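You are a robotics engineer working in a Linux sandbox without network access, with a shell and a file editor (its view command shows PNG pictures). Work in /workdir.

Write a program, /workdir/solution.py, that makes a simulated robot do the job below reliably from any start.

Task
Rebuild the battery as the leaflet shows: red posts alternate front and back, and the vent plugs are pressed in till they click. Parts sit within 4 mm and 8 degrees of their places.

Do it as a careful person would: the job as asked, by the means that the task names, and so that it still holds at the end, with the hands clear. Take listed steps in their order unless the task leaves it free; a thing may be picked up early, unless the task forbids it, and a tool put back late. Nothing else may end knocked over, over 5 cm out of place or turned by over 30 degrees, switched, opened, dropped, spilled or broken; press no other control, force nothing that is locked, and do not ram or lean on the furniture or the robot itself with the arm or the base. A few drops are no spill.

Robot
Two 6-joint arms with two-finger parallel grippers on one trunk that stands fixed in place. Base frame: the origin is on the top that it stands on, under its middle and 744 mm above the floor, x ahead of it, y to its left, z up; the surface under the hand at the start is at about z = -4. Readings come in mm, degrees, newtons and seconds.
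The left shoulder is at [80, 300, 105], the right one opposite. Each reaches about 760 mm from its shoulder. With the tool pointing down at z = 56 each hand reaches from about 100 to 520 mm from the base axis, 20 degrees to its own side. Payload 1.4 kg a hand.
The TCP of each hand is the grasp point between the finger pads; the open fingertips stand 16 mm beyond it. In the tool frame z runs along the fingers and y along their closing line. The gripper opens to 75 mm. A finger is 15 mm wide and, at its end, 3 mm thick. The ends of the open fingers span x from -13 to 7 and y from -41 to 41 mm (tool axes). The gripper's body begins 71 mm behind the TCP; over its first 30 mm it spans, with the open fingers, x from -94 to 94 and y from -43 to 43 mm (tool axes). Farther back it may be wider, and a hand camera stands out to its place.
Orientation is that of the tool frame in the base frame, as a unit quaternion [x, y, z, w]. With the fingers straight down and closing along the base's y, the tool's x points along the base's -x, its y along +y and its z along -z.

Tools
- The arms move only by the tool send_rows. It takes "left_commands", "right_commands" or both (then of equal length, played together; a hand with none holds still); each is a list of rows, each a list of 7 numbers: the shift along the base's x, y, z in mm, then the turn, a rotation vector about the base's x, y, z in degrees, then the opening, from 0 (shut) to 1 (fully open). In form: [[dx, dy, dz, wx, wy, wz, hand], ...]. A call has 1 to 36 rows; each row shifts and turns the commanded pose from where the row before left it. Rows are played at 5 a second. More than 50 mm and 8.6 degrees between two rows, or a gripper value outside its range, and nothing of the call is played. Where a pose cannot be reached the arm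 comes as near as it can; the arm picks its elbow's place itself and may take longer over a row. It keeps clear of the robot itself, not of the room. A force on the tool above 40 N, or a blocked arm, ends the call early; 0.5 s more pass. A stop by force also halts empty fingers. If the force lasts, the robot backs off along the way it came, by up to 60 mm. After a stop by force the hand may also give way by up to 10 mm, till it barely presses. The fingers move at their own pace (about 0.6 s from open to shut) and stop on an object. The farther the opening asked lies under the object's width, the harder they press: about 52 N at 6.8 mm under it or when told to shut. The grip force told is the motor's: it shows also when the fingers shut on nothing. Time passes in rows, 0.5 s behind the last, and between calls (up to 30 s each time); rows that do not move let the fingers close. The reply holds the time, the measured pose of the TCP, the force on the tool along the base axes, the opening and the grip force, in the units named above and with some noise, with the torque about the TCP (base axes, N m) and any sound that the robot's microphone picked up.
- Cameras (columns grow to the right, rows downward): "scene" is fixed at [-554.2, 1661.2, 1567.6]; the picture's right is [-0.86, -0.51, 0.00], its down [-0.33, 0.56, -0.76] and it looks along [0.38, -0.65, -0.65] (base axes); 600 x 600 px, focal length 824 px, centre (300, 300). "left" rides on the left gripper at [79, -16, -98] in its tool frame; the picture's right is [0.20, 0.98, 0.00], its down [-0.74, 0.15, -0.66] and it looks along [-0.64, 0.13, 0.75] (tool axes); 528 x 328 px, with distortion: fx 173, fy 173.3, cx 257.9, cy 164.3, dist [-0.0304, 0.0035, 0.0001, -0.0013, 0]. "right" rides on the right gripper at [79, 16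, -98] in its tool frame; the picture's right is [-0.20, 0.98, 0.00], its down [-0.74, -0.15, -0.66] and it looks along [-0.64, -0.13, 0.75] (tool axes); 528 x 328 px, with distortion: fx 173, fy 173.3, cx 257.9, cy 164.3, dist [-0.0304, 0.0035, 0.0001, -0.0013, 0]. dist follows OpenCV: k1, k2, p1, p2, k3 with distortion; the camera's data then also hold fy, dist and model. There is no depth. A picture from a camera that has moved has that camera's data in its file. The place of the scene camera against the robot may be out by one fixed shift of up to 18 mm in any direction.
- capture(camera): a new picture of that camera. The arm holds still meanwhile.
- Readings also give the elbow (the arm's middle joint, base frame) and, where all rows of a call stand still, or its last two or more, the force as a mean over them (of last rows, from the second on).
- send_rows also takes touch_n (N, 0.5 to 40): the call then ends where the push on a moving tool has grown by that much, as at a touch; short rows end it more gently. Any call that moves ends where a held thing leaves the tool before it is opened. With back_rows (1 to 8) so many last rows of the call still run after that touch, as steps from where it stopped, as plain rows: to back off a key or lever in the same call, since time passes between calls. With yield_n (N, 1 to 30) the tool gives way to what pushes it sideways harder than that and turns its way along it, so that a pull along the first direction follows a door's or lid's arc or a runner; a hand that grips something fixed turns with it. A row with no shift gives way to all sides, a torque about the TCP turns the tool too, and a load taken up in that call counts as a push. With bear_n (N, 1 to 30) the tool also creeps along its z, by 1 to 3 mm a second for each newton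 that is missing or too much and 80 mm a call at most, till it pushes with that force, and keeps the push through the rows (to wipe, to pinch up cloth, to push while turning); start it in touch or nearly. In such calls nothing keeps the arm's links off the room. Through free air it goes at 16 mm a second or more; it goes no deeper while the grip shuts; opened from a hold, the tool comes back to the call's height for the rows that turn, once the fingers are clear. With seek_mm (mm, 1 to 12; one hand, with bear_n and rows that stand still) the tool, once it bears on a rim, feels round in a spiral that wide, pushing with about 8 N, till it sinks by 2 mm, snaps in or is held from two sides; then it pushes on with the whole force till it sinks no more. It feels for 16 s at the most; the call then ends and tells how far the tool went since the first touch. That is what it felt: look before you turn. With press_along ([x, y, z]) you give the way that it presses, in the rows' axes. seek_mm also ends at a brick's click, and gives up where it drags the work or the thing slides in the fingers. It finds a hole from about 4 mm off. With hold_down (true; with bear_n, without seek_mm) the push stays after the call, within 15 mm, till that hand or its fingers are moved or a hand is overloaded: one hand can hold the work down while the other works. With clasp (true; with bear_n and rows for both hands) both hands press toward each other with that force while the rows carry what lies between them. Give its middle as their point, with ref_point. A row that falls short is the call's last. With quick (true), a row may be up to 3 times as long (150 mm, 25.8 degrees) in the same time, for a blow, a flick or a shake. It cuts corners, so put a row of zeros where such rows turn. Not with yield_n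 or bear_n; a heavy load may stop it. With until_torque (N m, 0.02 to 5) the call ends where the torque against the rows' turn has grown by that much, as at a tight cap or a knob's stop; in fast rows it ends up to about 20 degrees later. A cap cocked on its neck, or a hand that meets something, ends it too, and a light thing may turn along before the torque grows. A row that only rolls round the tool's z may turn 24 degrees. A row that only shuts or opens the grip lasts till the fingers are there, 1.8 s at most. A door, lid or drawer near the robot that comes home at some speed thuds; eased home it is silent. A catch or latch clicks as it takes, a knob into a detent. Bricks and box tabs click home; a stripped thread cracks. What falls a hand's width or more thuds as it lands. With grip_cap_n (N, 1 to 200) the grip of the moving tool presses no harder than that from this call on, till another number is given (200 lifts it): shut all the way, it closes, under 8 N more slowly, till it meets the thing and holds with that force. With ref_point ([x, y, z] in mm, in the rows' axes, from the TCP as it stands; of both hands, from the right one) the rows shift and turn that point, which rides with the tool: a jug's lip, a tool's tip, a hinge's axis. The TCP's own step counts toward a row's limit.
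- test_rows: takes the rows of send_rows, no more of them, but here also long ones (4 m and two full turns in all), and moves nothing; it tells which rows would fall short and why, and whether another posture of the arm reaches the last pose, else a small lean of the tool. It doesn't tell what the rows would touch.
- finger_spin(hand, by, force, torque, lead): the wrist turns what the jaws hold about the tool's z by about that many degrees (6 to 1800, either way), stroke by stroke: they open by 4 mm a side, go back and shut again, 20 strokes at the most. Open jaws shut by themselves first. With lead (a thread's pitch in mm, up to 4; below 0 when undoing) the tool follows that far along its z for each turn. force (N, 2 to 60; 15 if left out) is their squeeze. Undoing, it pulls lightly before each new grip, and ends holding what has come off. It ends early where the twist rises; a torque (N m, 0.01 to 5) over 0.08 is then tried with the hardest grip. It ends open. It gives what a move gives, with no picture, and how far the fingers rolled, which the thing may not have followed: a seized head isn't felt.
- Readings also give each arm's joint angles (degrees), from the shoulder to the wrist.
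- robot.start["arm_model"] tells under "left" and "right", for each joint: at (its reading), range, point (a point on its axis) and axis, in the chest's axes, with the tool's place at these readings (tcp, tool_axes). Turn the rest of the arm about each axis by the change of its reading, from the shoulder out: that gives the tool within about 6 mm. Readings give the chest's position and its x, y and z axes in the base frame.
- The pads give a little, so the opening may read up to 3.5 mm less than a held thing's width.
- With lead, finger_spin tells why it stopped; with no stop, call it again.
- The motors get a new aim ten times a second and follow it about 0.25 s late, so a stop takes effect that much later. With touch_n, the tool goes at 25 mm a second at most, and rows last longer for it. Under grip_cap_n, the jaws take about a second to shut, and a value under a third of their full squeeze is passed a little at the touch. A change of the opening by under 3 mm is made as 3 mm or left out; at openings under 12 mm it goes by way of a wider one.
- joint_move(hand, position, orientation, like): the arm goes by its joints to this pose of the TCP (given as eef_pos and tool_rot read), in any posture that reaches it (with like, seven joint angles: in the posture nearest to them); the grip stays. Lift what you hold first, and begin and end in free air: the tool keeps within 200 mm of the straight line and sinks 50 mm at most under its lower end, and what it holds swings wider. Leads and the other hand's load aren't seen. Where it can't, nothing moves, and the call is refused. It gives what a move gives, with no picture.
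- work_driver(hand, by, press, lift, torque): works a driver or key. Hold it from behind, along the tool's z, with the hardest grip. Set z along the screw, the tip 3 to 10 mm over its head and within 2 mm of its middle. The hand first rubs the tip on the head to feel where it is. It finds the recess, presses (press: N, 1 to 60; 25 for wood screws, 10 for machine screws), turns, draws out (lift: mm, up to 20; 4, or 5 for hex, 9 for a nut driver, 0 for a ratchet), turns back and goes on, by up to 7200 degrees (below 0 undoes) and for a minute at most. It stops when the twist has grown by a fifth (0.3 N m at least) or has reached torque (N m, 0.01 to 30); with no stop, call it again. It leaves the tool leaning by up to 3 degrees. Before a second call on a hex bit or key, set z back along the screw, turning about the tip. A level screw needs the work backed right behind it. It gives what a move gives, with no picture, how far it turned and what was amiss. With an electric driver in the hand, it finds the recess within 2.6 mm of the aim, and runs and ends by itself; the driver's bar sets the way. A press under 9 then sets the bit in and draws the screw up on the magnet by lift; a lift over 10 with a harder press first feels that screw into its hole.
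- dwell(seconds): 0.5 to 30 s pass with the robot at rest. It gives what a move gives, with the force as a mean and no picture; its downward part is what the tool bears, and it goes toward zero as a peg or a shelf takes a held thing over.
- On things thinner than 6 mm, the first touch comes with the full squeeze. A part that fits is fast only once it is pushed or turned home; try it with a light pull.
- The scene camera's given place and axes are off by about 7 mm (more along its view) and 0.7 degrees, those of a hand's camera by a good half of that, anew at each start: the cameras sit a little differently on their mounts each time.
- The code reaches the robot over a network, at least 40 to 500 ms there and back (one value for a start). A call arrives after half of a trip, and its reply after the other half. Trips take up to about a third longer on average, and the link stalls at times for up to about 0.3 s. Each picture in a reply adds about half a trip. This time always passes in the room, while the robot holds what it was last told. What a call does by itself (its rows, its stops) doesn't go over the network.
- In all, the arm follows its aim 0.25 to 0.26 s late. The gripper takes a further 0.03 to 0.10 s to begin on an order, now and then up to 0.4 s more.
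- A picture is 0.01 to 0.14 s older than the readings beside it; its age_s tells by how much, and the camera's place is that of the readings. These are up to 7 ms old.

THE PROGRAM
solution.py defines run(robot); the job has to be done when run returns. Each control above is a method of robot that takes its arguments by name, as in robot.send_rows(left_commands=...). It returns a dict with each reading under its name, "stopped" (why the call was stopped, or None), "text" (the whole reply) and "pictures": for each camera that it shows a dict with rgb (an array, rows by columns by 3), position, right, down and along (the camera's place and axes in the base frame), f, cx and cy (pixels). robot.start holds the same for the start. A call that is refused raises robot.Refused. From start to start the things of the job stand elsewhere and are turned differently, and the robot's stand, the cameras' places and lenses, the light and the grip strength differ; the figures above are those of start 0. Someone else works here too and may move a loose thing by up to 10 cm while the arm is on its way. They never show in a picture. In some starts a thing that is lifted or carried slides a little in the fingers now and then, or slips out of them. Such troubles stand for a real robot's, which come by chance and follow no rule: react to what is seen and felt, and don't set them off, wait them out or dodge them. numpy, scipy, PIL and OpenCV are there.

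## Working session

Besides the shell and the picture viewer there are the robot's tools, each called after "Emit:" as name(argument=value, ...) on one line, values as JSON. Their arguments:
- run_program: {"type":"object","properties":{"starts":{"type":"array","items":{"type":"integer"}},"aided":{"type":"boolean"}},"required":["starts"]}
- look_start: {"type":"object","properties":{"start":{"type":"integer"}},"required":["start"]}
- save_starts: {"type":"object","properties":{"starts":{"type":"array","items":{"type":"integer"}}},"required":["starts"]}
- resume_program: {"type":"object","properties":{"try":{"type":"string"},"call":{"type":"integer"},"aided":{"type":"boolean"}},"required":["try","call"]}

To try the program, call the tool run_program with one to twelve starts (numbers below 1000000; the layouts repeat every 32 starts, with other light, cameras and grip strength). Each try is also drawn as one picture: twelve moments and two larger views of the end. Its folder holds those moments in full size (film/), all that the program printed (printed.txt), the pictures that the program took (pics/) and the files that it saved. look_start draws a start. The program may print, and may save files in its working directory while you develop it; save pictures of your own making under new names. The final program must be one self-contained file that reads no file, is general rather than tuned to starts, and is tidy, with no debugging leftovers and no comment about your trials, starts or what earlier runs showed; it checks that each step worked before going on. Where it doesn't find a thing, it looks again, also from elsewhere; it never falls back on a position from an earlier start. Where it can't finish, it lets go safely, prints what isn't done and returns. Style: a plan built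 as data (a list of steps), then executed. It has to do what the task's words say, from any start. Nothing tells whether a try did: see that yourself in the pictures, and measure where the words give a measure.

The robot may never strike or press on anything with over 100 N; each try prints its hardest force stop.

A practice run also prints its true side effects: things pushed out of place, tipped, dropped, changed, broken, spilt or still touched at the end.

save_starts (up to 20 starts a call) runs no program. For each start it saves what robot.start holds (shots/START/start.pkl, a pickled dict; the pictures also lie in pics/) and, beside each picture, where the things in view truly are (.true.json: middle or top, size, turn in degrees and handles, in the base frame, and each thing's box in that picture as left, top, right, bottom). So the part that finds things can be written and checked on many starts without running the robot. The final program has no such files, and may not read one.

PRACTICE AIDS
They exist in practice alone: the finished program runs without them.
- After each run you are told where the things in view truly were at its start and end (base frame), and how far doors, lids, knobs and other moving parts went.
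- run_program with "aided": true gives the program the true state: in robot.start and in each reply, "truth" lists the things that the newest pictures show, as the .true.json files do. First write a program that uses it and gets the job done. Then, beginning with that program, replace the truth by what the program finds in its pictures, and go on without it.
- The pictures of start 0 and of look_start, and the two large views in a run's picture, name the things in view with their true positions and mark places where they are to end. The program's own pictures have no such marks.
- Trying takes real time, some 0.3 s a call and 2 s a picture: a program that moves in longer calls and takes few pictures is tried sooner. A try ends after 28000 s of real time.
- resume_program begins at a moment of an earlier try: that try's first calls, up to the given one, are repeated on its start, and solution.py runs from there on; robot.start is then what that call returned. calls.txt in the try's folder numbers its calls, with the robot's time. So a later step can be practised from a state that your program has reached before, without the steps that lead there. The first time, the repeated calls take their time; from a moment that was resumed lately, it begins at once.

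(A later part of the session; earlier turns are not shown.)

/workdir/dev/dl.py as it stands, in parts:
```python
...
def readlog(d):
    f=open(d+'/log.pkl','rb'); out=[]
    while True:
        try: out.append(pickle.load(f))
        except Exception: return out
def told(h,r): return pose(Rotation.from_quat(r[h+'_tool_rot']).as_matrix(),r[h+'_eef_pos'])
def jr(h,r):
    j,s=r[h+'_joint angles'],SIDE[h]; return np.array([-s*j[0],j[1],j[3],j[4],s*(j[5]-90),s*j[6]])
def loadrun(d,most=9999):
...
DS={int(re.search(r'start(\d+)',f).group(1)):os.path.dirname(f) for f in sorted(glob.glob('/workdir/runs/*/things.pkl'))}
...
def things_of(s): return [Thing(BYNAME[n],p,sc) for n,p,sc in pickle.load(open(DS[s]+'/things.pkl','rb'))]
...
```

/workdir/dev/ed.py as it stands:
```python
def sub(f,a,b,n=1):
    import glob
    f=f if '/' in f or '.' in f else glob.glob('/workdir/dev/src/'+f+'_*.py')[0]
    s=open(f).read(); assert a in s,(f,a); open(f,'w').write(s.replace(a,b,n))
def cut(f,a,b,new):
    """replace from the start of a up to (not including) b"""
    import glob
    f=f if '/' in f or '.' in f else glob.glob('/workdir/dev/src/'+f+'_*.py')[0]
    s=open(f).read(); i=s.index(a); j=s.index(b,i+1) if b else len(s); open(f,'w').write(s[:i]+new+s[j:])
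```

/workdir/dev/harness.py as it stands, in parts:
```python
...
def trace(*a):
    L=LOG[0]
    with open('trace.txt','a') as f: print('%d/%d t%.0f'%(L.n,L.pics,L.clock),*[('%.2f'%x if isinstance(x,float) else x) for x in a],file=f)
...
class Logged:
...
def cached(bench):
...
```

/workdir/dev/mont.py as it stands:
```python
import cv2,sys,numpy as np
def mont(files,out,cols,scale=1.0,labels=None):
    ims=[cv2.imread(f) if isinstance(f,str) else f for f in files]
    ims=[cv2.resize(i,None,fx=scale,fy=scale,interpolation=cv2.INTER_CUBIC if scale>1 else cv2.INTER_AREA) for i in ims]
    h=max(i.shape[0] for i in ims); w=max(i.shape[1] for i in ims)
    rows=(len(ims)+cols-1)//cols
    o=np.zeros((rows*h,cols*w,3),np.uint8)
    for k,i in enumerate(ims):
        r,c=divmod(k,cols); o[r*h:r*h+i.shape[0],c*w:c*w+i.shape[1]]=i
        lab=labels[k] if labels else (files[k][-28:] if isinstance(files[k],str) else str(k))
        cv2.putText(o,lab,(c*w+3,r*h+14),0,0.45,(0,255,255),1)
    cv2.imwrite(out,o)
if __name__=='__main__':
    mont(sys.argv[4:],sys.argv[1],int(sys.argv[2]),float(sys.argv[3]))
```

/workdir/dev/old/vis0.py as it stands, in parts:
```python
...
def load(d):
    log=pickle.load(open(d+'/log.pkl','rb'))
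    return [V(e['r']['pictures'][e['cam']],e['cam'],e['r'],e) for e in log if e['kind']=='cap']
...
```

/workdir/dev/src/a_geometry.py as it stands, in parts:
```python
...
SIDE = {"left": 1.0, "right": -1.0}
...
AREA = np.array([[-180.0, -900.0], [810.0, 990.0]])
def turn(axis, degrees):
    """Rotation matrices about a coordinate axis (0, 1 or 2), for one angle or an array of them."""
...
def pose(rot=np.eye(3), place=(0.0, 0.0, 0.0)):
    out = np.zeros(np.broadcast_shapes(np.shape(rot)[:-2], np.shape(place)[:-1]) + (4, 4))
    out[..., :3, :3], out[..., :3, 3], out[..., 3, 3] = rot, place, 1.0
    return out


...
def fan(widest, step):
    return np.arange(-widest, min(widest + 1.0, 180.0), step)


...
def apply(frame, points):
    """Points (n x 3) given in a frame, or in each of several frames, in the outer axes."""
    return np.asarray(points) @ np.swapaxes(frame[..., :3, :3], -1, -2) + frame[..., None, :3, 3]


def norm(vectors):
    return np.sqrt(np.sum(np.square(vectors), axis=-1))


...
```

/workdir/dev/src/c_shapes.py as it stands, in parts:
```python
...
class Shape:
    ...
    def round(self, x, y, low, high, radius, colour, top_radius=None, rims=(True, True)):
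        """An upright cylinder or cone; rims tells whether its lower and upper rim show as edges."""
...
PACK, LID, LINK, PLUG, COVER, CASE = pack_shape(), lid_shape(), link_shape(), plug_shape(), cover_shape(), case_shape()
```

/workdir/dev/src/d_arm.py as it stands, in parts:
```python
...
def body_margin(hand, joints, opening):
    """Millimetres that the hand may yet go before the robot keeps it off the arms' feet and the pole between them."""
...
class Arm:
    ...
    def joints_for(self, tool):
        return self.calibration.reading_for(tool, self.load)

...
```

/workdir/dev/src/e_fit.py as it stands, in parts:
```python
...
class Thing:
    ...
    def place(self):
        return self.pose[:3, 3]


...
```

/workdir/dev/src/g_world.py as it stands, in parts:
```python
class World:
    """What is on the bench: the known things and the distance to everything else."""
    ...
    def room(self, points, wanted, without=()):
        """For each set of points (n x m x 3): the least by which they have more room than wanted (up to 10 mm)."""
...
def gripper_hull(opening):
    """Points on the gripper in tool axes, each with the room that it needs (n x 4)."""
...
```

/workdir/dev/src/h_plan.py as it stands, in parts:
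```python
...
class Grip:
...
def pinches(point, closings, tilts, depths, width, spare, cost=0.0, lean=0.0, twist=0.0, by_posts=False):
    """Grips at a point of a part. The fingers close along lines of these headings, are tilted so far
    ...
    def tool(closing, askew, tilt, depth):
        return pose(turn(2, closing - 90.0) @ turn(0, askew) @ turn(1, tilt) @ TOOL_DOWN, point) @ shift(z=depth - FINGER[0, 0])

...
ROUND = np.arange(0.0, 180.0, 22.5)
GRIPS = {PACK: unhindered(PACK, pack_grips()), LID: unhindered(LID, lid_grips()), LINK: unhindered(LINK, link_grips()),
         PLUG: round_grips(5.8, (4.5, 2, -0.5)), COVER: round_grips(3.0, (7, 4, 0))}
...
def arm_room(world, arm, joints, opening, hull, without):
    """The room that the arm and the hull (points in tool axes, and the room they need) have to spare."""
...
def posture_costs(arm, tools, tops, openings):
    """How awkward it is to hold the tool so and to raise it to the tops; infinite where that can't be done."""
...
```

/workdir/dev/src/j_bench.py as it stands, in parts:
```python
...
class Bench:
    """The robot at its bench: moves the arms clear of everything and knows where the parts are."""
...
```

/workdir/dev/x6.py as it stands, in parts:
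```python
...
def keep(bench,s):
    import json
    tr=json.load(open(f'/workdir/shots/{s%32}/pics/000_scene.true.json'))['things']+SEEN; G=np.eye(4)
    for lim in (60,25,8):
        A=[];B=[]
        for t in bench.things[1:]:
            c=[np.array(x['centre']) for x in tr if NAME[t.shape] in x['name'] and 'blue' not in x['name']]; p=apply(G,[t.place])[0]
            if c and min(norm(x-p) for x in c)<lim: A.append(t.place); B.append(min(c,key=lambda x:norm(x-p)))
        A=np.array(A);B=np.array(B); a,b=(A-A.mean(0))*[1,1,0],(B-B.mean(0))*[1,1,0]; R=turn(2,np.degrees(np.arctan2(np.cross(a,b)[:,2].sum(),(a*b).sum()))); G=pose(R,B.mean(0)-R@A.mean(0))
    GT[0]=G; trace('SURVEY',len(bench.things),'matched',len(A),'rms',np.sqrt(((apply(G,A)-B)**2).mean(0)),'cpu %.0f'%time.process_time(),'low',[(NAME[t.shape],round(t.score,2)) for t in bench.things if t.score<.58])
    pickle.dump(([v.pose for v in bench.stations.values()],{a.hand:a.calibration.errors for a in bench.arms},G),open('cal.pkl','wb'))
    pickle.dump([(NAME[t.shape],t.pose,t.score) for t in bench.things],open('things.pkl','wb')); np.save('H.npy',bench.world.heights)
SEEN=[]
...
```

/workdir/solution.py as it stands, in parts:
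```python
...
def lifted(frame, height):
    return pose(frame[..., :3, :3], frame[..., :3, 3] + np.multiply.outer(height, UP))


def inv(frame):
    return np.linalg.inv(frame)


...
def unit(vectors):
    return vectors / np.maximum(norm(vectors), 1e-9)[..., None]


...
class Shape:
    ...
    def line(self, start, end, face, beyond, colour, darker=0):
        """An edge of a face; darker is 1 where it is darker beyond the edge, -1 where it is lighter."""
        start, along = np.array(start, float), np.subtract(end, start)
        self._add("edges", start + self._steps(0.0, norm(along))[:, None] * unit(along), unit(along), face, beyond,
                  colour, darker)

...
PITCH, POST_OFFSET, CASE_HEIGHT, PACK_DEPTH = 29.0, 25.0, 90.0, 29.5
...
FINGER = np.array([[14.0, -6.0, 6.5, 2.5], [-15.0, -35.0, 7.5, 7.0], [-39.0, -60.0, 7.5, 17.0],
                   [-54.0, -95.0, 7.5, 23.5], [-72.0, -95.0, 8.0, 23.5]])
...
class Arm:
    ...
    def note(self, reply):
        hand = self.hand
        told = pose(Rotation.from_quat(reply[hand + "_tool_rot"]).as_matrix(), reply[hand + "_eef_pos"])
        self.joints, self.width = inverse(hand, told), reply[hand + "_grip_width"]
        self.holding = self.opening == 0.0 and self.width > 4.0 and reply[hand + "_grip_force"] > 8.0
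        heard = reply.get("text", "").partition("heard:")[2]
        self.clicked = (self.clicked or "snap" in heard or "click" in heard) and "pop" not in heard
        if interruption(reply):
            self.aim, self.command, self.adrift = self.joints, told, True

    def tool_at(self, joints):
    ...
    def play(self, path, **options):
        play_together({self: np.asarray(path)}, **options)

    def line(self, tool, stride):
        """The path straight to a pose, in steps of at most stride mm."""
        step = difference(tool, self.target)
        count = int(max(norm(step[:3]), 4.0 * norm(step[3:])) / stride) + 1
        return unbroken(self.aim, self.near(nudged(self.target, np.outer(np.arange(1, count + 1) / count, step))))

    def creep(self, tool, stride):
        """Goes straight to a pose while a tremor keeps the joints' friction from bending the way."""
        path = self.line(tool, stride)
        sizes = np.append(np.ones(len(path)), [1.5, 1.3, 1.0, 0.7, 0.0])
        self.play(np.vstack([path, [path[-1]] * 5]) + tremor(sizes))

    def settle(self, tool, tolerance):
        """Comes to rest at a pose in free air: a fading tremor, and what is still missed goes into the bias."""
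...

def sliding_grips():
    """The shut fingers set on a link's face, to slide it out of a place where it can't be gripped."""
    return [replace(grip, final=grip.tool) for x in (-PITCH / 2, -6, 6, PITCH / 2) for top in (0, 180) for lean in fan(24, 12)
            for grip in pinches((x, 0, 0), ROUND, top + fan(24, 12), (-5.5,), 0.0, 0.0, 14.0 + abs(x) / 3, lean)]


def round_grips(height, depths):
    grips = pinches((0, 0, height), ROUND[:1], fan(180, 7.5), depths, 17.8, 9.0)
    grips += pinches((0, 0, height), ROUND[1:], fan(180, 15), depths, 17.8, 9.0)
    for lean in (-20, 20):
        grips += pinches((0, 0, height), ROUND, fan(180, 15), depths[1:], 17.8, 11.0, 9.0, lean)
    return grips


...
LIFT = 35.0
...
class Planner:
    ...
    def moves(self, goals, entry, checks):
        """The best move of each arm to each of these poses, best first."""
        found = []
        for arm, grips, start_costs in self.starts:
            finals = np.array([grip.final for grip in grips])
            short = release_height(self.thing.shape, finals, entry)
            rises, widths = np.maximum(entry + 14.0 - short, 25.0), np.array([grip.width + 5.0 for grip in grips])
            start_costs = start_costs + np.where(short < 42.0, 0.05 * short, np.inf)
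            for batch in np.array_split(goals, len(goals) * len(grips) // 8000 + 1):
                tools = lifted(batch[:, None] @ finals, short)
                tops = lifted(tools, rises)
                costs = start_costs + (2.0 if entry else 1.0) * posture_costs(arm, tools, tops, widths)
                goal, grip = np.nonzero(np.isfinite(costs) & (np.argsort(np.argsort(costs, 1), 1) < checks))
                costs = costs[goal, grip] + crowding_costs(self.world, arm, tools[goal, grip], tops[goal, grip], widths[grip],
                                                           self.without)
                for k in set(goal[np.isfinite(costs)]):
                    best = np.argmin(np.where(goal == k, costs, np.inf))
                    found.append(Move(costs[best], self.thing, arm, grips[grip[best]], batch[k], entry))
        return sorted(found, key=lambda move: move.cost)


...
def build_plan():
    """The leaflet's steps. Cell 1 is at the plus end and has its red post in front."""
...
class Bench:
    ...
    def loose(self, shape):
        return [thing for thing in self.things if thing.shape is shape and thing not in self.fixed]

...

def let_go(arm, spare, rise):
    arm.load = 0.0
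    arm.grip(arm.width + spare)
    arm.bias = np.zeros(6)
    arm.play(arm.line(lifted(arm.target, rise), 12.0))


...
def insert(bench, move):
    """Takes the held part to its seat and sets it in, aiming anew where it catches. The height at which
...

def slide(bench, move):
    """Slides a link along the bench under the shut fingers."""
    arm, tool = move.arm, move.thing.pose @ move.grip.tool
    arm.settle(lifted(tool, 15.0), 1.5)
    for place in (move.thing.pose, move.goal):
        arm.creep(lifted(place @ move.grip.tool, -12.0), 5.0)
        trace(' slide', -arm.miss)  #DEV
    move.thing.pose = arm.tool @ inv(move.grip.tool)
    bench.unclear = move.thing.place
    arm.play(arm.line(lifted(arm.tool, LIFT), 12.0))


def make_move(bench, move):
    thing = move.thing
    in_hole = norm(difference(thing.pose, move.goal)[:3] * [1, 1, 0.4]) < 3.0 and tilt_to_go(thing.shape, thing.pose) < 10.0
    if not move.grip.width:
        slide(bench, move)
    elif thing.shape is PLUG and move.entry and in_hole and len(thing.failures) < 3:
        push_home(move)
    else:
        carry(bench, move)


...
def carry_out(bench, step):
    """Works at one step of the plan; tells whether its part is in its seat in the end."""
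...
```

```bash
cd /workdir/dev && grep -h "out of reach" ../runs/*/trace.txt ../runs/*/printed.txt 2>/dev/null | sed 's/.*TEXT//; s/approached as far as the arm can//' | cut -c1-170 | sed 's/short by.*//' | sort | uniq -c | sort -rn | head -30; grep -l "out of reach" ../runs/*/trace.txt
```

```text
     33  left hand out of reach, : row 1 (row 1: the arm would meet the robot's body; 
     16  left hand out of reach, : row 2 (row 2: the arm would meet the robot's body; 
      4  left hand out of reach, : row 1 (row 1: joint 4 at its end (1 is at the shoulder); 
      3  right hand out of reach, : row 3 (row 3: the arm would meet the robot's body; 
      2 plate pack of cell 3: it is out of reach
      2  right hand out of reach, : row 1 (row 1: the arm would meet the robot's body; 
      2  left hand out of reach, : row 1 (row 1: joint 6 at its end (1 is at the shoulder); 
      1 56/17 t109 MISHAP it is out of reach
      1 55/17 t107 MISHAP it is out of reach
      1  right hand out of reach, : row 6 (row 6: the arm would meet the robot's body; 
      1  right hand out of reach, : row 4 (row 4: joint 4 at its end (1 is at the shoulder); 
      1  right hand out of reach, : row 3 (row 3: the arm would meet the other arm; 
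      1  right hand out of reach, : row 3 (row 3: joint 4 at its end (1 is at the shoulder); 
      1  right hand out of reach, : row 2 (row 2: the arm would meet the robot's body; 
      1  right hand out of reach, : row 11 (row 11: joint 4 at its end (1 is at the shoulder); 
      1  right hand out of reach, : row 1 (row 1: the arm can't take that pose from this posture; 
      1  right hand out of reach, : row 1 (row 1: joint 4 at its end (1 is at the shoulder); 
      1  left hand out of reach, : row 5 (row 5: the arm would meet the robot's body; 
      1  left hand out of reach, : row 5 (row 5: joint 6 at its end (1 is at the shoulder); 
      1  left hand out of reach, : row 5 (row 5: joint 4 at its end (1 is at the shoulder); 
      1  left hand out of reach, : row 4 (row 4: joint 4 at its end (1 is at the shoulder); 
      1  left hand out of reach, : row 3 (row 3: joint 6 at its end (1 is at the shoulder); 
      1  left hand out of reach, : row 3 (row 3: joint 4 at its end (1 is at the shoulder); 
      1  left hand out of reach, : row 2 (row 2: joint 6 at its end (1 is at the shoulder); 
      1  left hand out of reach, : row 16 (row 16: the arm would meet the robot's body; 
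      1  left hand out of reach, : row 15 (row 15: the arm would meet the robot's body; 
      1  left hand out of reach, : row 14 (row 14: the arm would meet the robot's body; 
../runs/013_start16/trace.txt
../runs/014_start5/trace.txt
../runs/015_start0/trace.txt
../runs/015_start3/trace.txt
../runs/015_start5/trace.txt
../runs/019_start3/trace.txt
../runs/020_start1/trace.txt
../runs/023_start18/trace.txt
../runs/025_start7/trace.txt
../runs/026_start20/trace.txt
../runs/026_start22/trace.txt
../runs/026_start5/trace.txt
../runs/028_start21/trace.txt
../runs/030_start39/trace.txt
```

```bash
cd /workdir/dev && for d in $(grep -l " slide " ../runs/*/trace.txt); do echo $d; grep -B3 -A12 " slide " $d | grep -v "recheck\|settle\|at grasp\|width\|held\|base\|lowered" | cut -c1-150 | sed 's/  */ /g' | head -40; done; python3 sn2.py 030_start39:146,225; cat sn2.py
```

```text
../runs/027_start7/trace.txt
334/110 t660 look 0.82 [ 0.7 0.1 0.2 -0.6 -0.1 0.0] T[-0.4 0.6 0.6] t0/0
337/110 t668 slide [ 0.8 -3.2 9.9 -1.1 -0.2 -0.0]
338/110 t672 slide [-2.8 -5.7 -0.3 -1.1 0.4 -0.3]
367/124 t725 found plug [ 292.9 -358.0 11.8] 64.66 0.69 T[-1.3 -1.4 0.9] t143/64
367/124 t725 found link [ 128.1 -223.3 5.3] 2.92 0.62 T[-0.2 0.2 0.4] t0/2
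367/124 t725 == link of cells 5 and 6 left [ 128.1 -223.3 5.3] w0 tilt 16>16 17.82 relay part 0>0
370/125 t740 look 0.83 [-0.9 -1.8 0.4 -0.1 -1.1 1.0] T[ 0.7 1.9 -0.0] t0/1
372/125 t746 slide [ 0.1 -0.9 9.2 -0.8 0.0 0.0]
373/125 t751 slide [-0.4 -5.0 -1.1 -0.9 -0.1 -0.1]
403/139 t804 found link [ 126.5 -222.8 6.0] 11.49 0.64 T[ 1.4 0.7 -0.4] t0/11
403/139 t804 == link of cells 5 and 6 left [ 126.5 -222.8 6.0] w0 tilt 21>21 18.39 relay part 11>11
406/140 t818 look 0.83 [ -0.7 -0.4 -0.1 0.7 -11.0 -0.2] T[ 2.1 1.1 -0.3] t0/0
408/140 t824 slide [-0.9 -2.9 8.4 -1.6 0.3 -0.0]
409/140 t828 slide [ 0.3 -0.5 -3.1 0.1 0.2 0.3]
439/154 t883 found link [ 130.3 -219.6 6.8] 2.18 0.63 T[-0.4 0.4 -1.2] t0/2
439/154 t883 == link of cells 5 and 6 left [ 130.3 -219.6 6.8] w0 tilt 16>16 17.68 relay part 0>0
442/155 t898 look 0.81 [-0.7 -1.1 -0.6 0.7 -0.2 -0.1] T[ 0.3 1.5 -0.6] t0/0
445/155 t906 slide [-1.3 -0.8 8.1 -0.6 0.1 -0.1]
446/155 t910 slide [-0.8 -3.4 -2.7 -0.5 0.1 0.1]
476/169 t964 found link [ 136.3 -190.5 7.2] 8.99 0.62 T[-0.4 -0.7 -1.6] t0/8
476/169 t964 == link of cells 5 and 6 right [ 136.3 -190.5 7.2] w45 tilt 13>10 12.12 SEAT part 8>0
479/170 t977 look 0.70 [-0.7 -0.1 -0.9 -5.5 -1.9 3.6] T[ 0.3 -0.6 -0.7] t0/3
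../runs/030_start39/trace.txt
433/145 t740 == link of cells 5 and 6 left [ 124.5 -249.6 5.3] w0 tilt 26>26 19.88 relay part 0>0
436/146 t754 look 0.84 [ 1.8 -0.7 0.5 -0.5 -0.7 0.1] T[-1.6 1.2 -3.8] t0/0
438/146 t759 slide [ 0.5 -5.4 15.4 -2.1 -0.3 -0.2]
439/146 t763 slide [ -1.2 -10.5 5.5 -2.4 -0.2 -0.0]
470/160 t814 found link [ 137.4 -225.4 7.6] 89.97 0.55 T[-1.7 0.2 -2.6] t90/89
569/224 t900 == link of cells 5 and 6 left [ 137.3 -225.0 8.2] w45 tilt 39>24 23.77 relay part 90>155
574/225 t926 look 0.69 [ 0.8 -1.4 0.5 -0.1 0.9 -0.1] T[-2.4 1.1 -3.8] t90/89
from dl import *
ims=[];lab=[]
for a in sys.argv[1:]:
    r,ns=a.split(':'); d=glob.glob('/workdir/runs/'+r)[0]; ns=[int(x) for x in ns.split(',')]
    f=open(d+'/snaps.pkl','rb')
    fs=sorted(glob.glob(d+'/pics/*.png'),key=lambda f:int(f.split('/')[-1].split('_')[0])); fs=[f for f in fs if '/000_' not in f]
    while True:
        try: tag,n,P,fo,c,di,cl,th=pickle.load(f)
        except EOFError: break
        if n not in ns: continue
        v=View.__new__(View); v.pose,v.focal,v.centre,v.distortion=P,fo,c,di; v.rgb=cv2.imread(fs[n-1])[...,::-1].copy(); v.clear=np.unpackbits(cl).reshape(328,528)
        T=[Thing(BYNAME[a],b,s) for a,b,s in th]
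        ims.append(overlay(v,T,260,pad=22)); lab.append('%d %s '%(n,tag)+' '.join('%.2f'%t.score for t in T[:2]))
mont(ims,'/workdir/view/a.png',6,1,lab)
```

View /workdir/view/a.png

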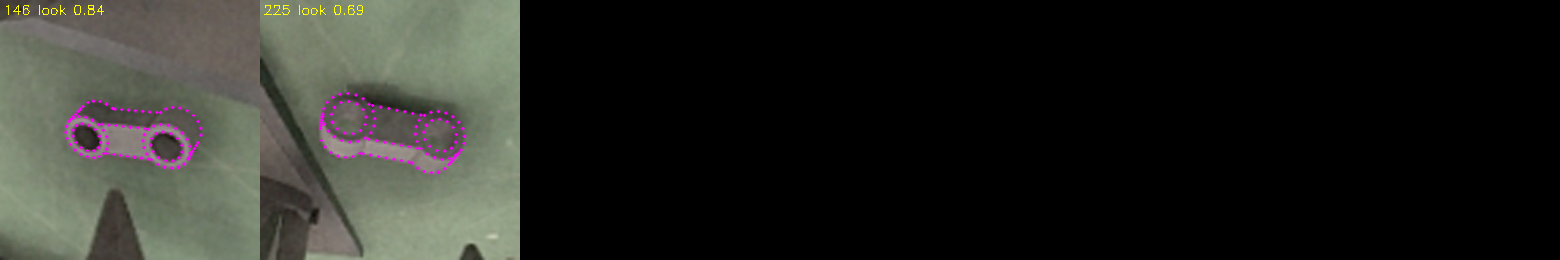

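```bash
cd /workdir/dev && cat q7.py; cat > q65.py <<'EOF'
from dl import *
class R: 
    Refused=Exception
s=int(sys.argv[1]); p=np.array(sys.argv[2].split(','),float); d=DS[s]; R.start=readlog(d)[0][2]; b=Bench(R); Ps,err,G=pickle.load(open(d+'/cal.pkl','rb'))
for a in b.arms: a.calibration.errors=err[a.hand]
th=[t for t in things_of(s) if t.shape is not PACK]; w=World(th,np.load(d+'/H.npy')); t=min(th,key=lambda t:norm(t.place[:2]-p)); print(t.place,t.pose[:3,0])
arm=b.arms[0]; out=[]
gs=GRIPS[LINK]+[g for side in (-1,1) for lean in (-30,-22,22,30) for g in pinches((side*14.5,0,0),[60,75,90,105,120],fan(45,15),(2,0),16.,7.,9.,lean)]
for g in gs:
    T=(t.pose@g.tool)[None]
    pc=posture_costs(arm,T,T,g.opening)[0]
    if not np.isfinite(pc): continue
    j=arm.joints_for(T); hull=gripper_hull(g.opening); pts=apply(T,hull[:,:3])
    out.append((arm_room(w,arm,j,g.opening,hull,[t])[0],w.room(pts,hull[:,3],[t])[0],(norm(pts[...,:2]-[80,-300])-hull[:,3]).min()-52,body_margin('left',j,g.opening)[0],pc,g.cost,g.width,*g.tool[:3,3],*T[0,:3,2],*T[0,:3,1]))
out=np.array(out); print('room world beside body posture cost width | place | z | y'); print(out[np.argsort(-out[:,0])[:14]].round(1))
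EOF
python3 q65.py 39 125,-250
```

```text
from dl import *
class FR:
    def __init__(s,d): s.start=readlog(d)[0][2]
for s in map(int,sys.argv[1:]):
  Ps,err,G=pickle.load(open(DS[s]+'/cal.pkl','rb')); r=FR(DS[s]); arms=[Arm(r,h) for h in SIDE]
  for a in arms: a.calibration.errors=err[a.hand]
  th=[t for t in things_of(s) if t.score>.45]; t0=time.time(); W=World(th,np.load(DS[s]+'/H.npy')); case=th[0]; loose=th[1:]; o='== %d'%s
  for t in loose: t.pose=settled(t)
  for st in build_plan():
    seat=case.pose@st.seat; t0=time.time(); o+=' '
    for k in range(5):
        c=sorted([t for t in loose if t.shape is st.shape],key=lambda t:norm(t.place-case.place))
        if not c: o+='none'; break
        m=next_move(W,arms,c,seat,st.entry)
        if m is None: t=c[0]; o+='FAIL%s(%d)%s'%(NAME[t.shape],angle_between(t.pose[:3,2],UP),t.place.round()); t.pose=seat; loose.remove(t); break
        t=m.thing
        if m.cost>12 or not m.entry or k: o+='%s(%d)%s%d:%d>%d/%.0f'%(NAME[t.shape][:2],angle_between(t.pose[:3,2],UP),m.arm.hand[0],m.grip.width,angle_between((t.pose@m.grip.tool)[:3,2],-UP),angle_between((m.goal@m.grip.final)[:3,2],-UP),m.cost)
        else: o+='.'
        t.pose=m.goal
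        if m.entry: loose.remove(t); break
        if t.shape in (PLUG,COVER,LINK):
            a=angle_between(t.pose[:3,2],UP); t.pose=pose(from_rotvec(unit(np.cross(UP,t.pose[:3,2]))*(round(a/90)*90-a))@t.pose[:3,:3],t.place); t.pose[2,3]-=apply(t.pose,t.shape.edges[:,:3])[:,2].min()
        t.pose=settled(t); o+='+(%d)'%angle_between(t.pose[:3,2],UP)
    if time.time()-t0>4: o+='[%.0fs]'%(time.time()-t0)
  print(o,flush=True)Traceback (most recent call last):
  File "/workdir/dev/q65.py", line 4, in <module>
    s=int(sys.argv[1]); p=np.array(sys.argv[2].split(','),float); d=DS[s]; R.start=readlog(d)[0][2]; b=Bench(R); Ps,err,G=pickle.load(open(d+'/cal.pkl','rb'))
                                                                                                       ~~~~~^^^
  File "/workdir/dev/src/j_bench.py", line 40, in __init__
    self.robot, self.arms = robot, [Arm(robot, hand) for hand in SIDE]
                                    ~~~^^^^^^^^^^^^^
  File "/workdir/dev/src/d_arm.py", line 75, in __init__
    self.calibration = Calibration(hand, robot.start)
                       ~~~~~~~~~~~^^^^^^^^^^^^^^^^^^^
  File "/workdir/dev/src/b_camera.py", line 67, in __init__
    gripper = np.asarray(start["pictures"][hand]["rgb"])[-50:, 220:310].mean((0, 1)) + 15.0
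                         ~~~~~~~~~~~~~~~~~~~~~~~^^^^^^^
KeyError: 'rgb'
```

```bash
cd /workdir/dev && python3 - <<'EOF'
from ed import *
sub('dl.py','''        except Exception: return out
def told''','''        except Exception:
            for h in SIDE: out[0][2]['pictures'][h]['rgb']=cv2.imread(d+'/pics/000_%s.png'%h)[...,::-1].copy()
            return out
def told''')
sub('x6.py',"tr=json.load(open(f'/workdir/shots/{s%32}/pics/000_scene.true.json'))['things']+SEEN","tr=list(bench.robot.start['truth'])+SEEN")
EOF
python3 q65.py 39 125,-250
```

```text
[ 124.52 -249.63    5.3 ] [-0.25  0.97  0.  ]
room world beside body posture cost width | place | z | y
[[ -8.5  -4.1  -6.9  -8.    1.2  10.5  16.   18.9  -2.4  13.1  -0.1  -0.3  -0.9   0.8   0.5  -0.3]
 [ -8.6  -4.1 -17.3  -8.2   5.   10.5  16.   18.1  -3.5  13.1  -0.2  -0.3  -0.9   0.9   0.2  -0.3]
 [ -9.3  -9.3  -3.9   0.1   4.1  10.5  16.   18.1  -5.1  12.5  -0.3  -0.3  -0.9   0.9   0.2  -0.4]
 [ -9.4  -9.3   6.    0.1   1.2  10.5  16.   19.3  -4.   12.5  -0.2  -0.4  -0.9   0.8   0.5  -0.4]
 [ -9.4  -9.3  -6.6   6.7   1.5  10.5  16.   -8.8  -2.6  12.5  -0.1  -0.4  -0.9   0.7   0.7  -0.4]
 [ -9.4  -9.3  10.1   1.3   1.1  10.5  16.   20.2  -2.6  12.5  -0.1  -0.4  -0.9   0.7   0.7  -0.4]
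 [-10.1 -10.1  10.4  16.2   3.1  10.5  16.   18.   -6.1  12.1  -0.4  -0.4  -0.9   0.6   0.6  -0.5]
 [-10.3 -10.2 -21.1  -5.4   1.9  10.5  16.   -8.6  -4.8  11.7  -0.2  -0.5  -0.8   1.   -0.   -0.3]
 [-10.3 -10.2 -20.6  -8.2   1.8  10.5  16.   20.4  -4.8  11.7  -0.2  -0.5  -0.8   1.   -0.   -0.3]
 [-10.3 -10.2 -15.3  -9.5   1.8  10.5  16.   -7.5  -3.1  11.7  -0.1  -0.5  -0.8   0.9   0.2  -0.3]
 [-10.3 -10.2 -13.5 -11.6   1.8  10.5  16.   -6.9  -1.2  11.7   0.1  -0.5  -0.8   0.8   0.5  -0.3]
 [-10.7 -10.2  -9.5 -12.4   1.8  10.5  16.   21.5  -3.1  11.7  -0.1  -0.5  -0.8   0.9   0.2  -0.3]
 [-11.6 -11.6 -17.8  -9.9   5.    9.   16.   17.6  -3.   11.2  -0.2  -0.3  -0.9   0.9   0.2  -0.3]
 [-11.6 -11.6  -7.4  -9.2   1.2   9.   16.   18.3  -2.1  11.2  -0.1  -0.3  -0.9   0.8   0.5  -0.3]]
```

```bash
cd /workdir/dev && python3 - <<'EOF'
from ed import *
sub('q65.py','gs=GRIPS[LINK]+[g for side in (-1,1) for lean in (-30,-22,22,30) for g in pinches((side*14.5,0,0),[60,75,90,105,120],fan(45,15),(2,0),16.,7.,9.,lean)]','''gs=[]
for side in (-1,1):
  for lean in (-15,-8,0,8,15):
    for c in (104,112,120,128):
      for tilt in fan(60,10):
        for g in pinches((side*14.5,0,0),[c],[tilt],(0,),16.,8.,9.,lean): g.info=(side,lean,c,tilt); gs.append(g)''')
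sub('q65.py','g.cost,g.width,*g.tool[:3,3],','*g.info,')
EOF
python3 q65.py 39 125,-250
```

```text
[ 124.52 -249.63    5.3 ] [-0.25  0.97  0.  ]
room world beside body posture cost width | place | z | y
[[ -4.4  -1.5  -0.9   0.2   0.9   1.  -15.  128.  -10.   -0.   -0.3  -1.    0.6   0.8  -0.3]
 [ -5.7  -1.5  -2.   -2.5   1.6   1.  -15.  120.  -10.   -0.1  -0.3  -1.    0.7   0.7  -0.3]
 [ -6.3  -5.7 -17.2  -3.7   1.3  -1.  -15.  120.  -20.    0.1  -0.4  -0.9   0.7   0.7  -0.3]
 [ -6.8  -1.5  -4.5  -4.6   3.7   1.  -15.  112.  -10.   -0.1  -0.3  -1.    0.8   0.6  -0.3]
 [ -7.1  -5.7 -15.5  -5.1   1.6  -1.  -15.  112.  -20.    0.   -0.4  -0.9   0.8   0.6  -0.3]
 [ -7.5  -5.7 -15.7  -6.    2.3  -1.  -15.  104.  -20.   -0.   -0.4  -0.9   0.8   0.5  -0.3]
 [ -8.3  -5.7   0.3  -7.7   1.    1.  -15.  128.  -20.    0.1  -0.4  -0.9   0.6   0.8  -0.3]
 [ -8.6  -5.7 -19.2  -1.7   1.2  -1.  -15.  128.  -20.    0.1  -0.4  -0.9   0.6   0.8  -0.3]
 [ -9.1  -5.7  -0.   -9.2   1.    1.  -15.  120.  -20.    0.1  -0.4  -0.9   0.7   0.7  -0.3]
 [ -9.5  -5.7  -2.5 -10.    1.    1.  -15.  112.  -20.    0.   -0.4  -0.9   0.8   0.6  -0.3]
 [ -9.6  -5.7  -6.  -10.2   1.    1.  -15.  104.  -20.   -0.   -0.4  -0.9   0.8   0.5  -0.3]
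 [-10.1  -9.7 -15.9 -11.2   1.8  -1.  -15.  120.  -30.    0.2  -0.5  -0.8   0.7   0.7  -0.3]
 [-10.2  -9.7 -13.5 -11.5   1.8  -1.  -15.  104.  -30.    0.   -0.5  -0.8   0.8   0.5  -0.3]
 [-10.4  -9.7 -13.6 -11.7   1.8  -1.  -15.  112.  -30.    0.1  -0.5  -0.8   0.8   0.6  -0.3]]
```

```bash
cd /workdir/dev && cp q65.py q66.py && python3 - <<'EOF'
from ed import *
cut('q66.py','gs=[]','for g in gs:','''gs=[]
for x in (-14.5,0,14.5):
  for a in range(0,360,30):
    v=turn(2,a)[:,0]
    if (x==0 and a%180!=90) or v[0]*x<-.1: continue
    for lean in fan(36,12):
        for g in pinches(np.array([x,0,0])+15*v,ROUND,fan(36,12),(1.5,),0.,0.,9.,lean): g.info=(x,a,lean); gs.append(g)
''')
sub('q66.py',"print(out[np.argsort(-out[:,0])[:14]].round(1))","out=out[np.argsort(-out[:,0])]; print(out[np.sort(np.unique(out[:,5:7],axis=0,return_index=True)[1])].round(1))")
EOF
python3 q66.py 39 125,-250; python3 - <<'EOF'
from dl import *
H=np.load(DS[39]+'/H.npy'); i=lambda x,y:(int((y-AREA[0][1])/3),int((x-AREA[0][0])/3))
for y in range(-290,-200,9): print(y,' '.join('%2d'%H[i(x,y)] for x in range(86,150,3)))
EOF
```

```text
[ 124.52 -249.63    5.3 ] [-0.25  0.97  0.  ]
room world beside body posture cost width | place | z | y
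[[  8.2   8.4  22.9  28.9   0.9  14.5 330.  -24.    0.1  -0.4  -0.9  -0.2   0.9  -0.4]
 [  6.1   7.7  23.1  21.3   0.9  14.5   0.  -24.    0.1  -0.4  -0.9  -0.2   0.9  -0.4]
 [  5.9   5.9  31.3  35.8   2.1  14.5 300.  -36.    0.1  -0.6  -0.8  -0.2   0.8  -0.6]
 [  4.7   4.8  -2.3  24.1   0.5  14.5 270.  -12.    0.2  -0.2  -1.    0.1   1.   -0.2]
 [  3.2   4.7  24.   17.    2.1  14.5  30.  -36.   -0.1  -0.6  -0.8   0.1   0.8  -0.6]
 [  3.1   3.9 -12.1  19.1   2.1 -14.5  90.  -36.   -0.1  -0.6  -0.8   0.1   0.8  -0.6]
 [  2.7   2.9  -7.8  24.6   2.3 -14.5 180.  -36.    0.1  -0.6  -0.8   0.1   0.8  -0.6]
 [  2.6   2.6  -2.5  15.7   2.1   0.   90.  -36.   -0.1  -0.6  -0.8   0.1   0.8  -0.6]
 [  2.1   2.9  12.3  17.8   2.3   0.  270.  -36.    0.3  -0.5  -0.8  -0.2   0.8  -0.6]
 [  0.4   2.9 -12.2  17.6   2.3 -14.5 150.  -36.    0.1  -0.6  -0.8   0.1   0.8  -0.6]
 [  0.1   0.1 -14.   22.8   2.1 -14.5 120.  -36.   -0.1  -0.6  -0.8   0.1   0.8  -0.6]
 [ -0.8  -0.8   2.9   7.7   3.1  14.5  90.  -24.   -0.1  -0.5  -0.8  -0.6   0.7  -0.4]
 [ -0.8  -0.8  14.8  11.6   1.1  14.5  60.  -24.   -0.1  -0.4  -0.9  -0.2   0.9  -0.4]
 [ -1.2  -1.  -11.3   8.    2.9 -14.5 210.  -36.    0.3  -0.6  -0.7   0.1   0.8  -0.6]
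 [ -1.2  -1.    3.4   7.9   2.9 -14.5 270.  -36.    0.3  -0.6  -0.7   0.1   0.8  -0.6]
 [ -1.2  -1.   -3.6   6.7   2.9 -14.5 240.  -36.    0.3  -0.6  -0.7   0.1   0.8  -0.6]]
-290 75 75 75 75 20  0  0  0  0  0  0  0  0  0  0  0  0  0  0  0  0  0
-281 75 75 75 20 20  0  0  0  0  0  0  0  0  0  0  0  0  0  0  0  0  0
-272 20 20 20 20 20  0  0  0  0  0  0  0  0  0  0  0  0  0  0  0  0  0
-263 20 20 20 20 20  0  0  0  0  0  0  0  0  0  0  0  0  0  0  0  0  0
-254 20 20 20 20 20  0  0  0  0  0  0  0  0  0  0  0  0  0  0  0  0  0
-245 20 20 20 20 20  0  0  0  0  0  0  0  0  0  0  0  0  0  0  0  0  0
-236 20 20 20 20 20  0  0  0  0  0  0  0  0  0  0  0  0  0  0  0  0  0
-227 20 20 20 20 20  0  0  0  0  0  0  0  0  0  0  0  0  0  0  0  0  0
-218 20 20 20 20 20  0  0  0  0  0  0  0  0  0  0  0  0  0  0  0  0  0
-209 20 20 20 20 20  0  0  0  0  0  0  0  0  0  0  0  0  0  0  0  0  0
```

```bash
cd /workdir/dev && cat > /tmp/e.py <<'EOF'
import sys; sys.path.insert(0,'/workdir/dev')
from ed import *
cut('h','def sliding_grips():','def round_grips','''def sliding_grips():
    """The shut fingers set down beside a link, to slide it out of a place where it can't be gripped."""
    spots = [(x, y) for x in (-PITCH / 2, 0, PITCH / 2) for y in (-15, 15)] + [(-31, 0), (31, 0)]
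    return [replace(grip, final=grip.tool) for x, y in spots for top in (0, 180) for lean in fan(36, 12)
            for grip in pinches((x, y, 0), ROUND, top + fan(24, 12), (1.5,), 0.0, 0.0, 14.0 + abs(x * y) / 70, lean)]


''')
sub('h','''                goal, grip = np.nonzero(np.isfinite(costs) &''','''                if self.sliding:
                    behind = finals[:, :2] @ [0.0, 0.0, FINGER[0, 0], 1.0]
                    behind[:, 0] -= np.clip(behind[:, 0], -PITCH / 2, PITCH / 2)
                    costs[unit((inv(self.thing.pose) @ batch)[:, :2, 3]) @ unit(behind).T > -0.9] = np.inf
                goal, grip = np.nonzero(np.isfinite(costs) &''')
cut('k','def slide(bench, move):','def make_move','''def slide(bench, move):
    """Pushes a link along the bench with the shut fingers."""
    arm = move.arm
    arm.settle(lifted(move.thing.pose @ move.grip.tool, 20.0), 1.5)
    for move.thing.pose in (move.thing.pose, move.goal):
        arm.creep(move.thing.pose @ move.grip.tool, 5.0)
        trace(' slide', -arm.miss)  #DEV
    bench.unclear = move.thing.place
    arm.play(arm.line(lifted(arm.tool, LIFT), 12.0))


''')
sub('d','''            self.aim, self.command, self.adrift = self.joints, told, True
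''','''            self.aim, self.command, self.adrift, self.bias = self.joints, told, True, np.zeros(6)
''')
sub('k','''def let_go(arm, spare, rise):
    arm.load = 0.0
    arm.grip(arm.width + spare)
''','''def let_go(arm, spare, rise):
    arm.load = 0.0
    if spare:
        arm.grip(arm.width + spare)
''')
EOF
python3 /tmp/e.py; time python3 -c "from dl import *"; cat x3.py; cat > x7.py <<'EOF'
LIMIT=400
def run(robot):
    robot=Logged(robot); bench=Bench(robot); cached(bench); step=build_plan()[11]
    link=min(bench.loose(LINK),key=lambda t:norm(t.place[:2]-[125,-250])); others=[t for t in bench.loose(LINK) if t is not link]; bench.fixed+=others
    real=next_move
    def once(*a):
        m=real(*a)
        if m and m.entry: trace('GRIPPABLE',m.cost,m.thing.place,m.arm.hand); raise KeyboardInterrupt
        return m
    globals()['next_move']=once
    try: carry_out(bench,step)
    except BaseException: trace(traceback.format_exc()[-200:])
EOF
cat src/*.py harness.py x7.py > ../solution.py; python3 q7.py 7 39
```

```text
LIMIT=800; ATTEMPTS=9; SURVEYS=1
def run(robot):
    robot=Logged(robot); bench=Bench(robot); s=cached(bench); plan=build_plan()
    try:
        while plan and carry_out(bench, plan[0]): trace('DONE',plan.pop(0).name); dump(bench)
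        withdraw(bench)
    except BaseException: trace(traceback.format_exc())
    dump(bench); print('left',len(plan),'cpu %.0f'%time.process_time(),'MB',resource.getrusage(0).ru_maxrss//1024)
== 7 . . . . . pa(80)r59:39>29/11+(90)pa(90)r59:40>50/13+(0)pa(0)r23:10>10/4[4s] . . . . li(12)r16:19>14/16 li(0)l0:37>37/50+(0)li(0)r16:21>15/40 . . . . . none .
== 39 . . . . . pa(80)r59:39>29/13+(90)pa(90)r59:40>50/14+(0)pa(0)r23:10>10/4[5s] . . . . li(9)r16:16>15/21 li(0)l0:37>37/40+(0)li(0)r16:21>15/39 . . . . . none .
real	0m2.092s
user	0m1.985s
sys	0m0.055s
```

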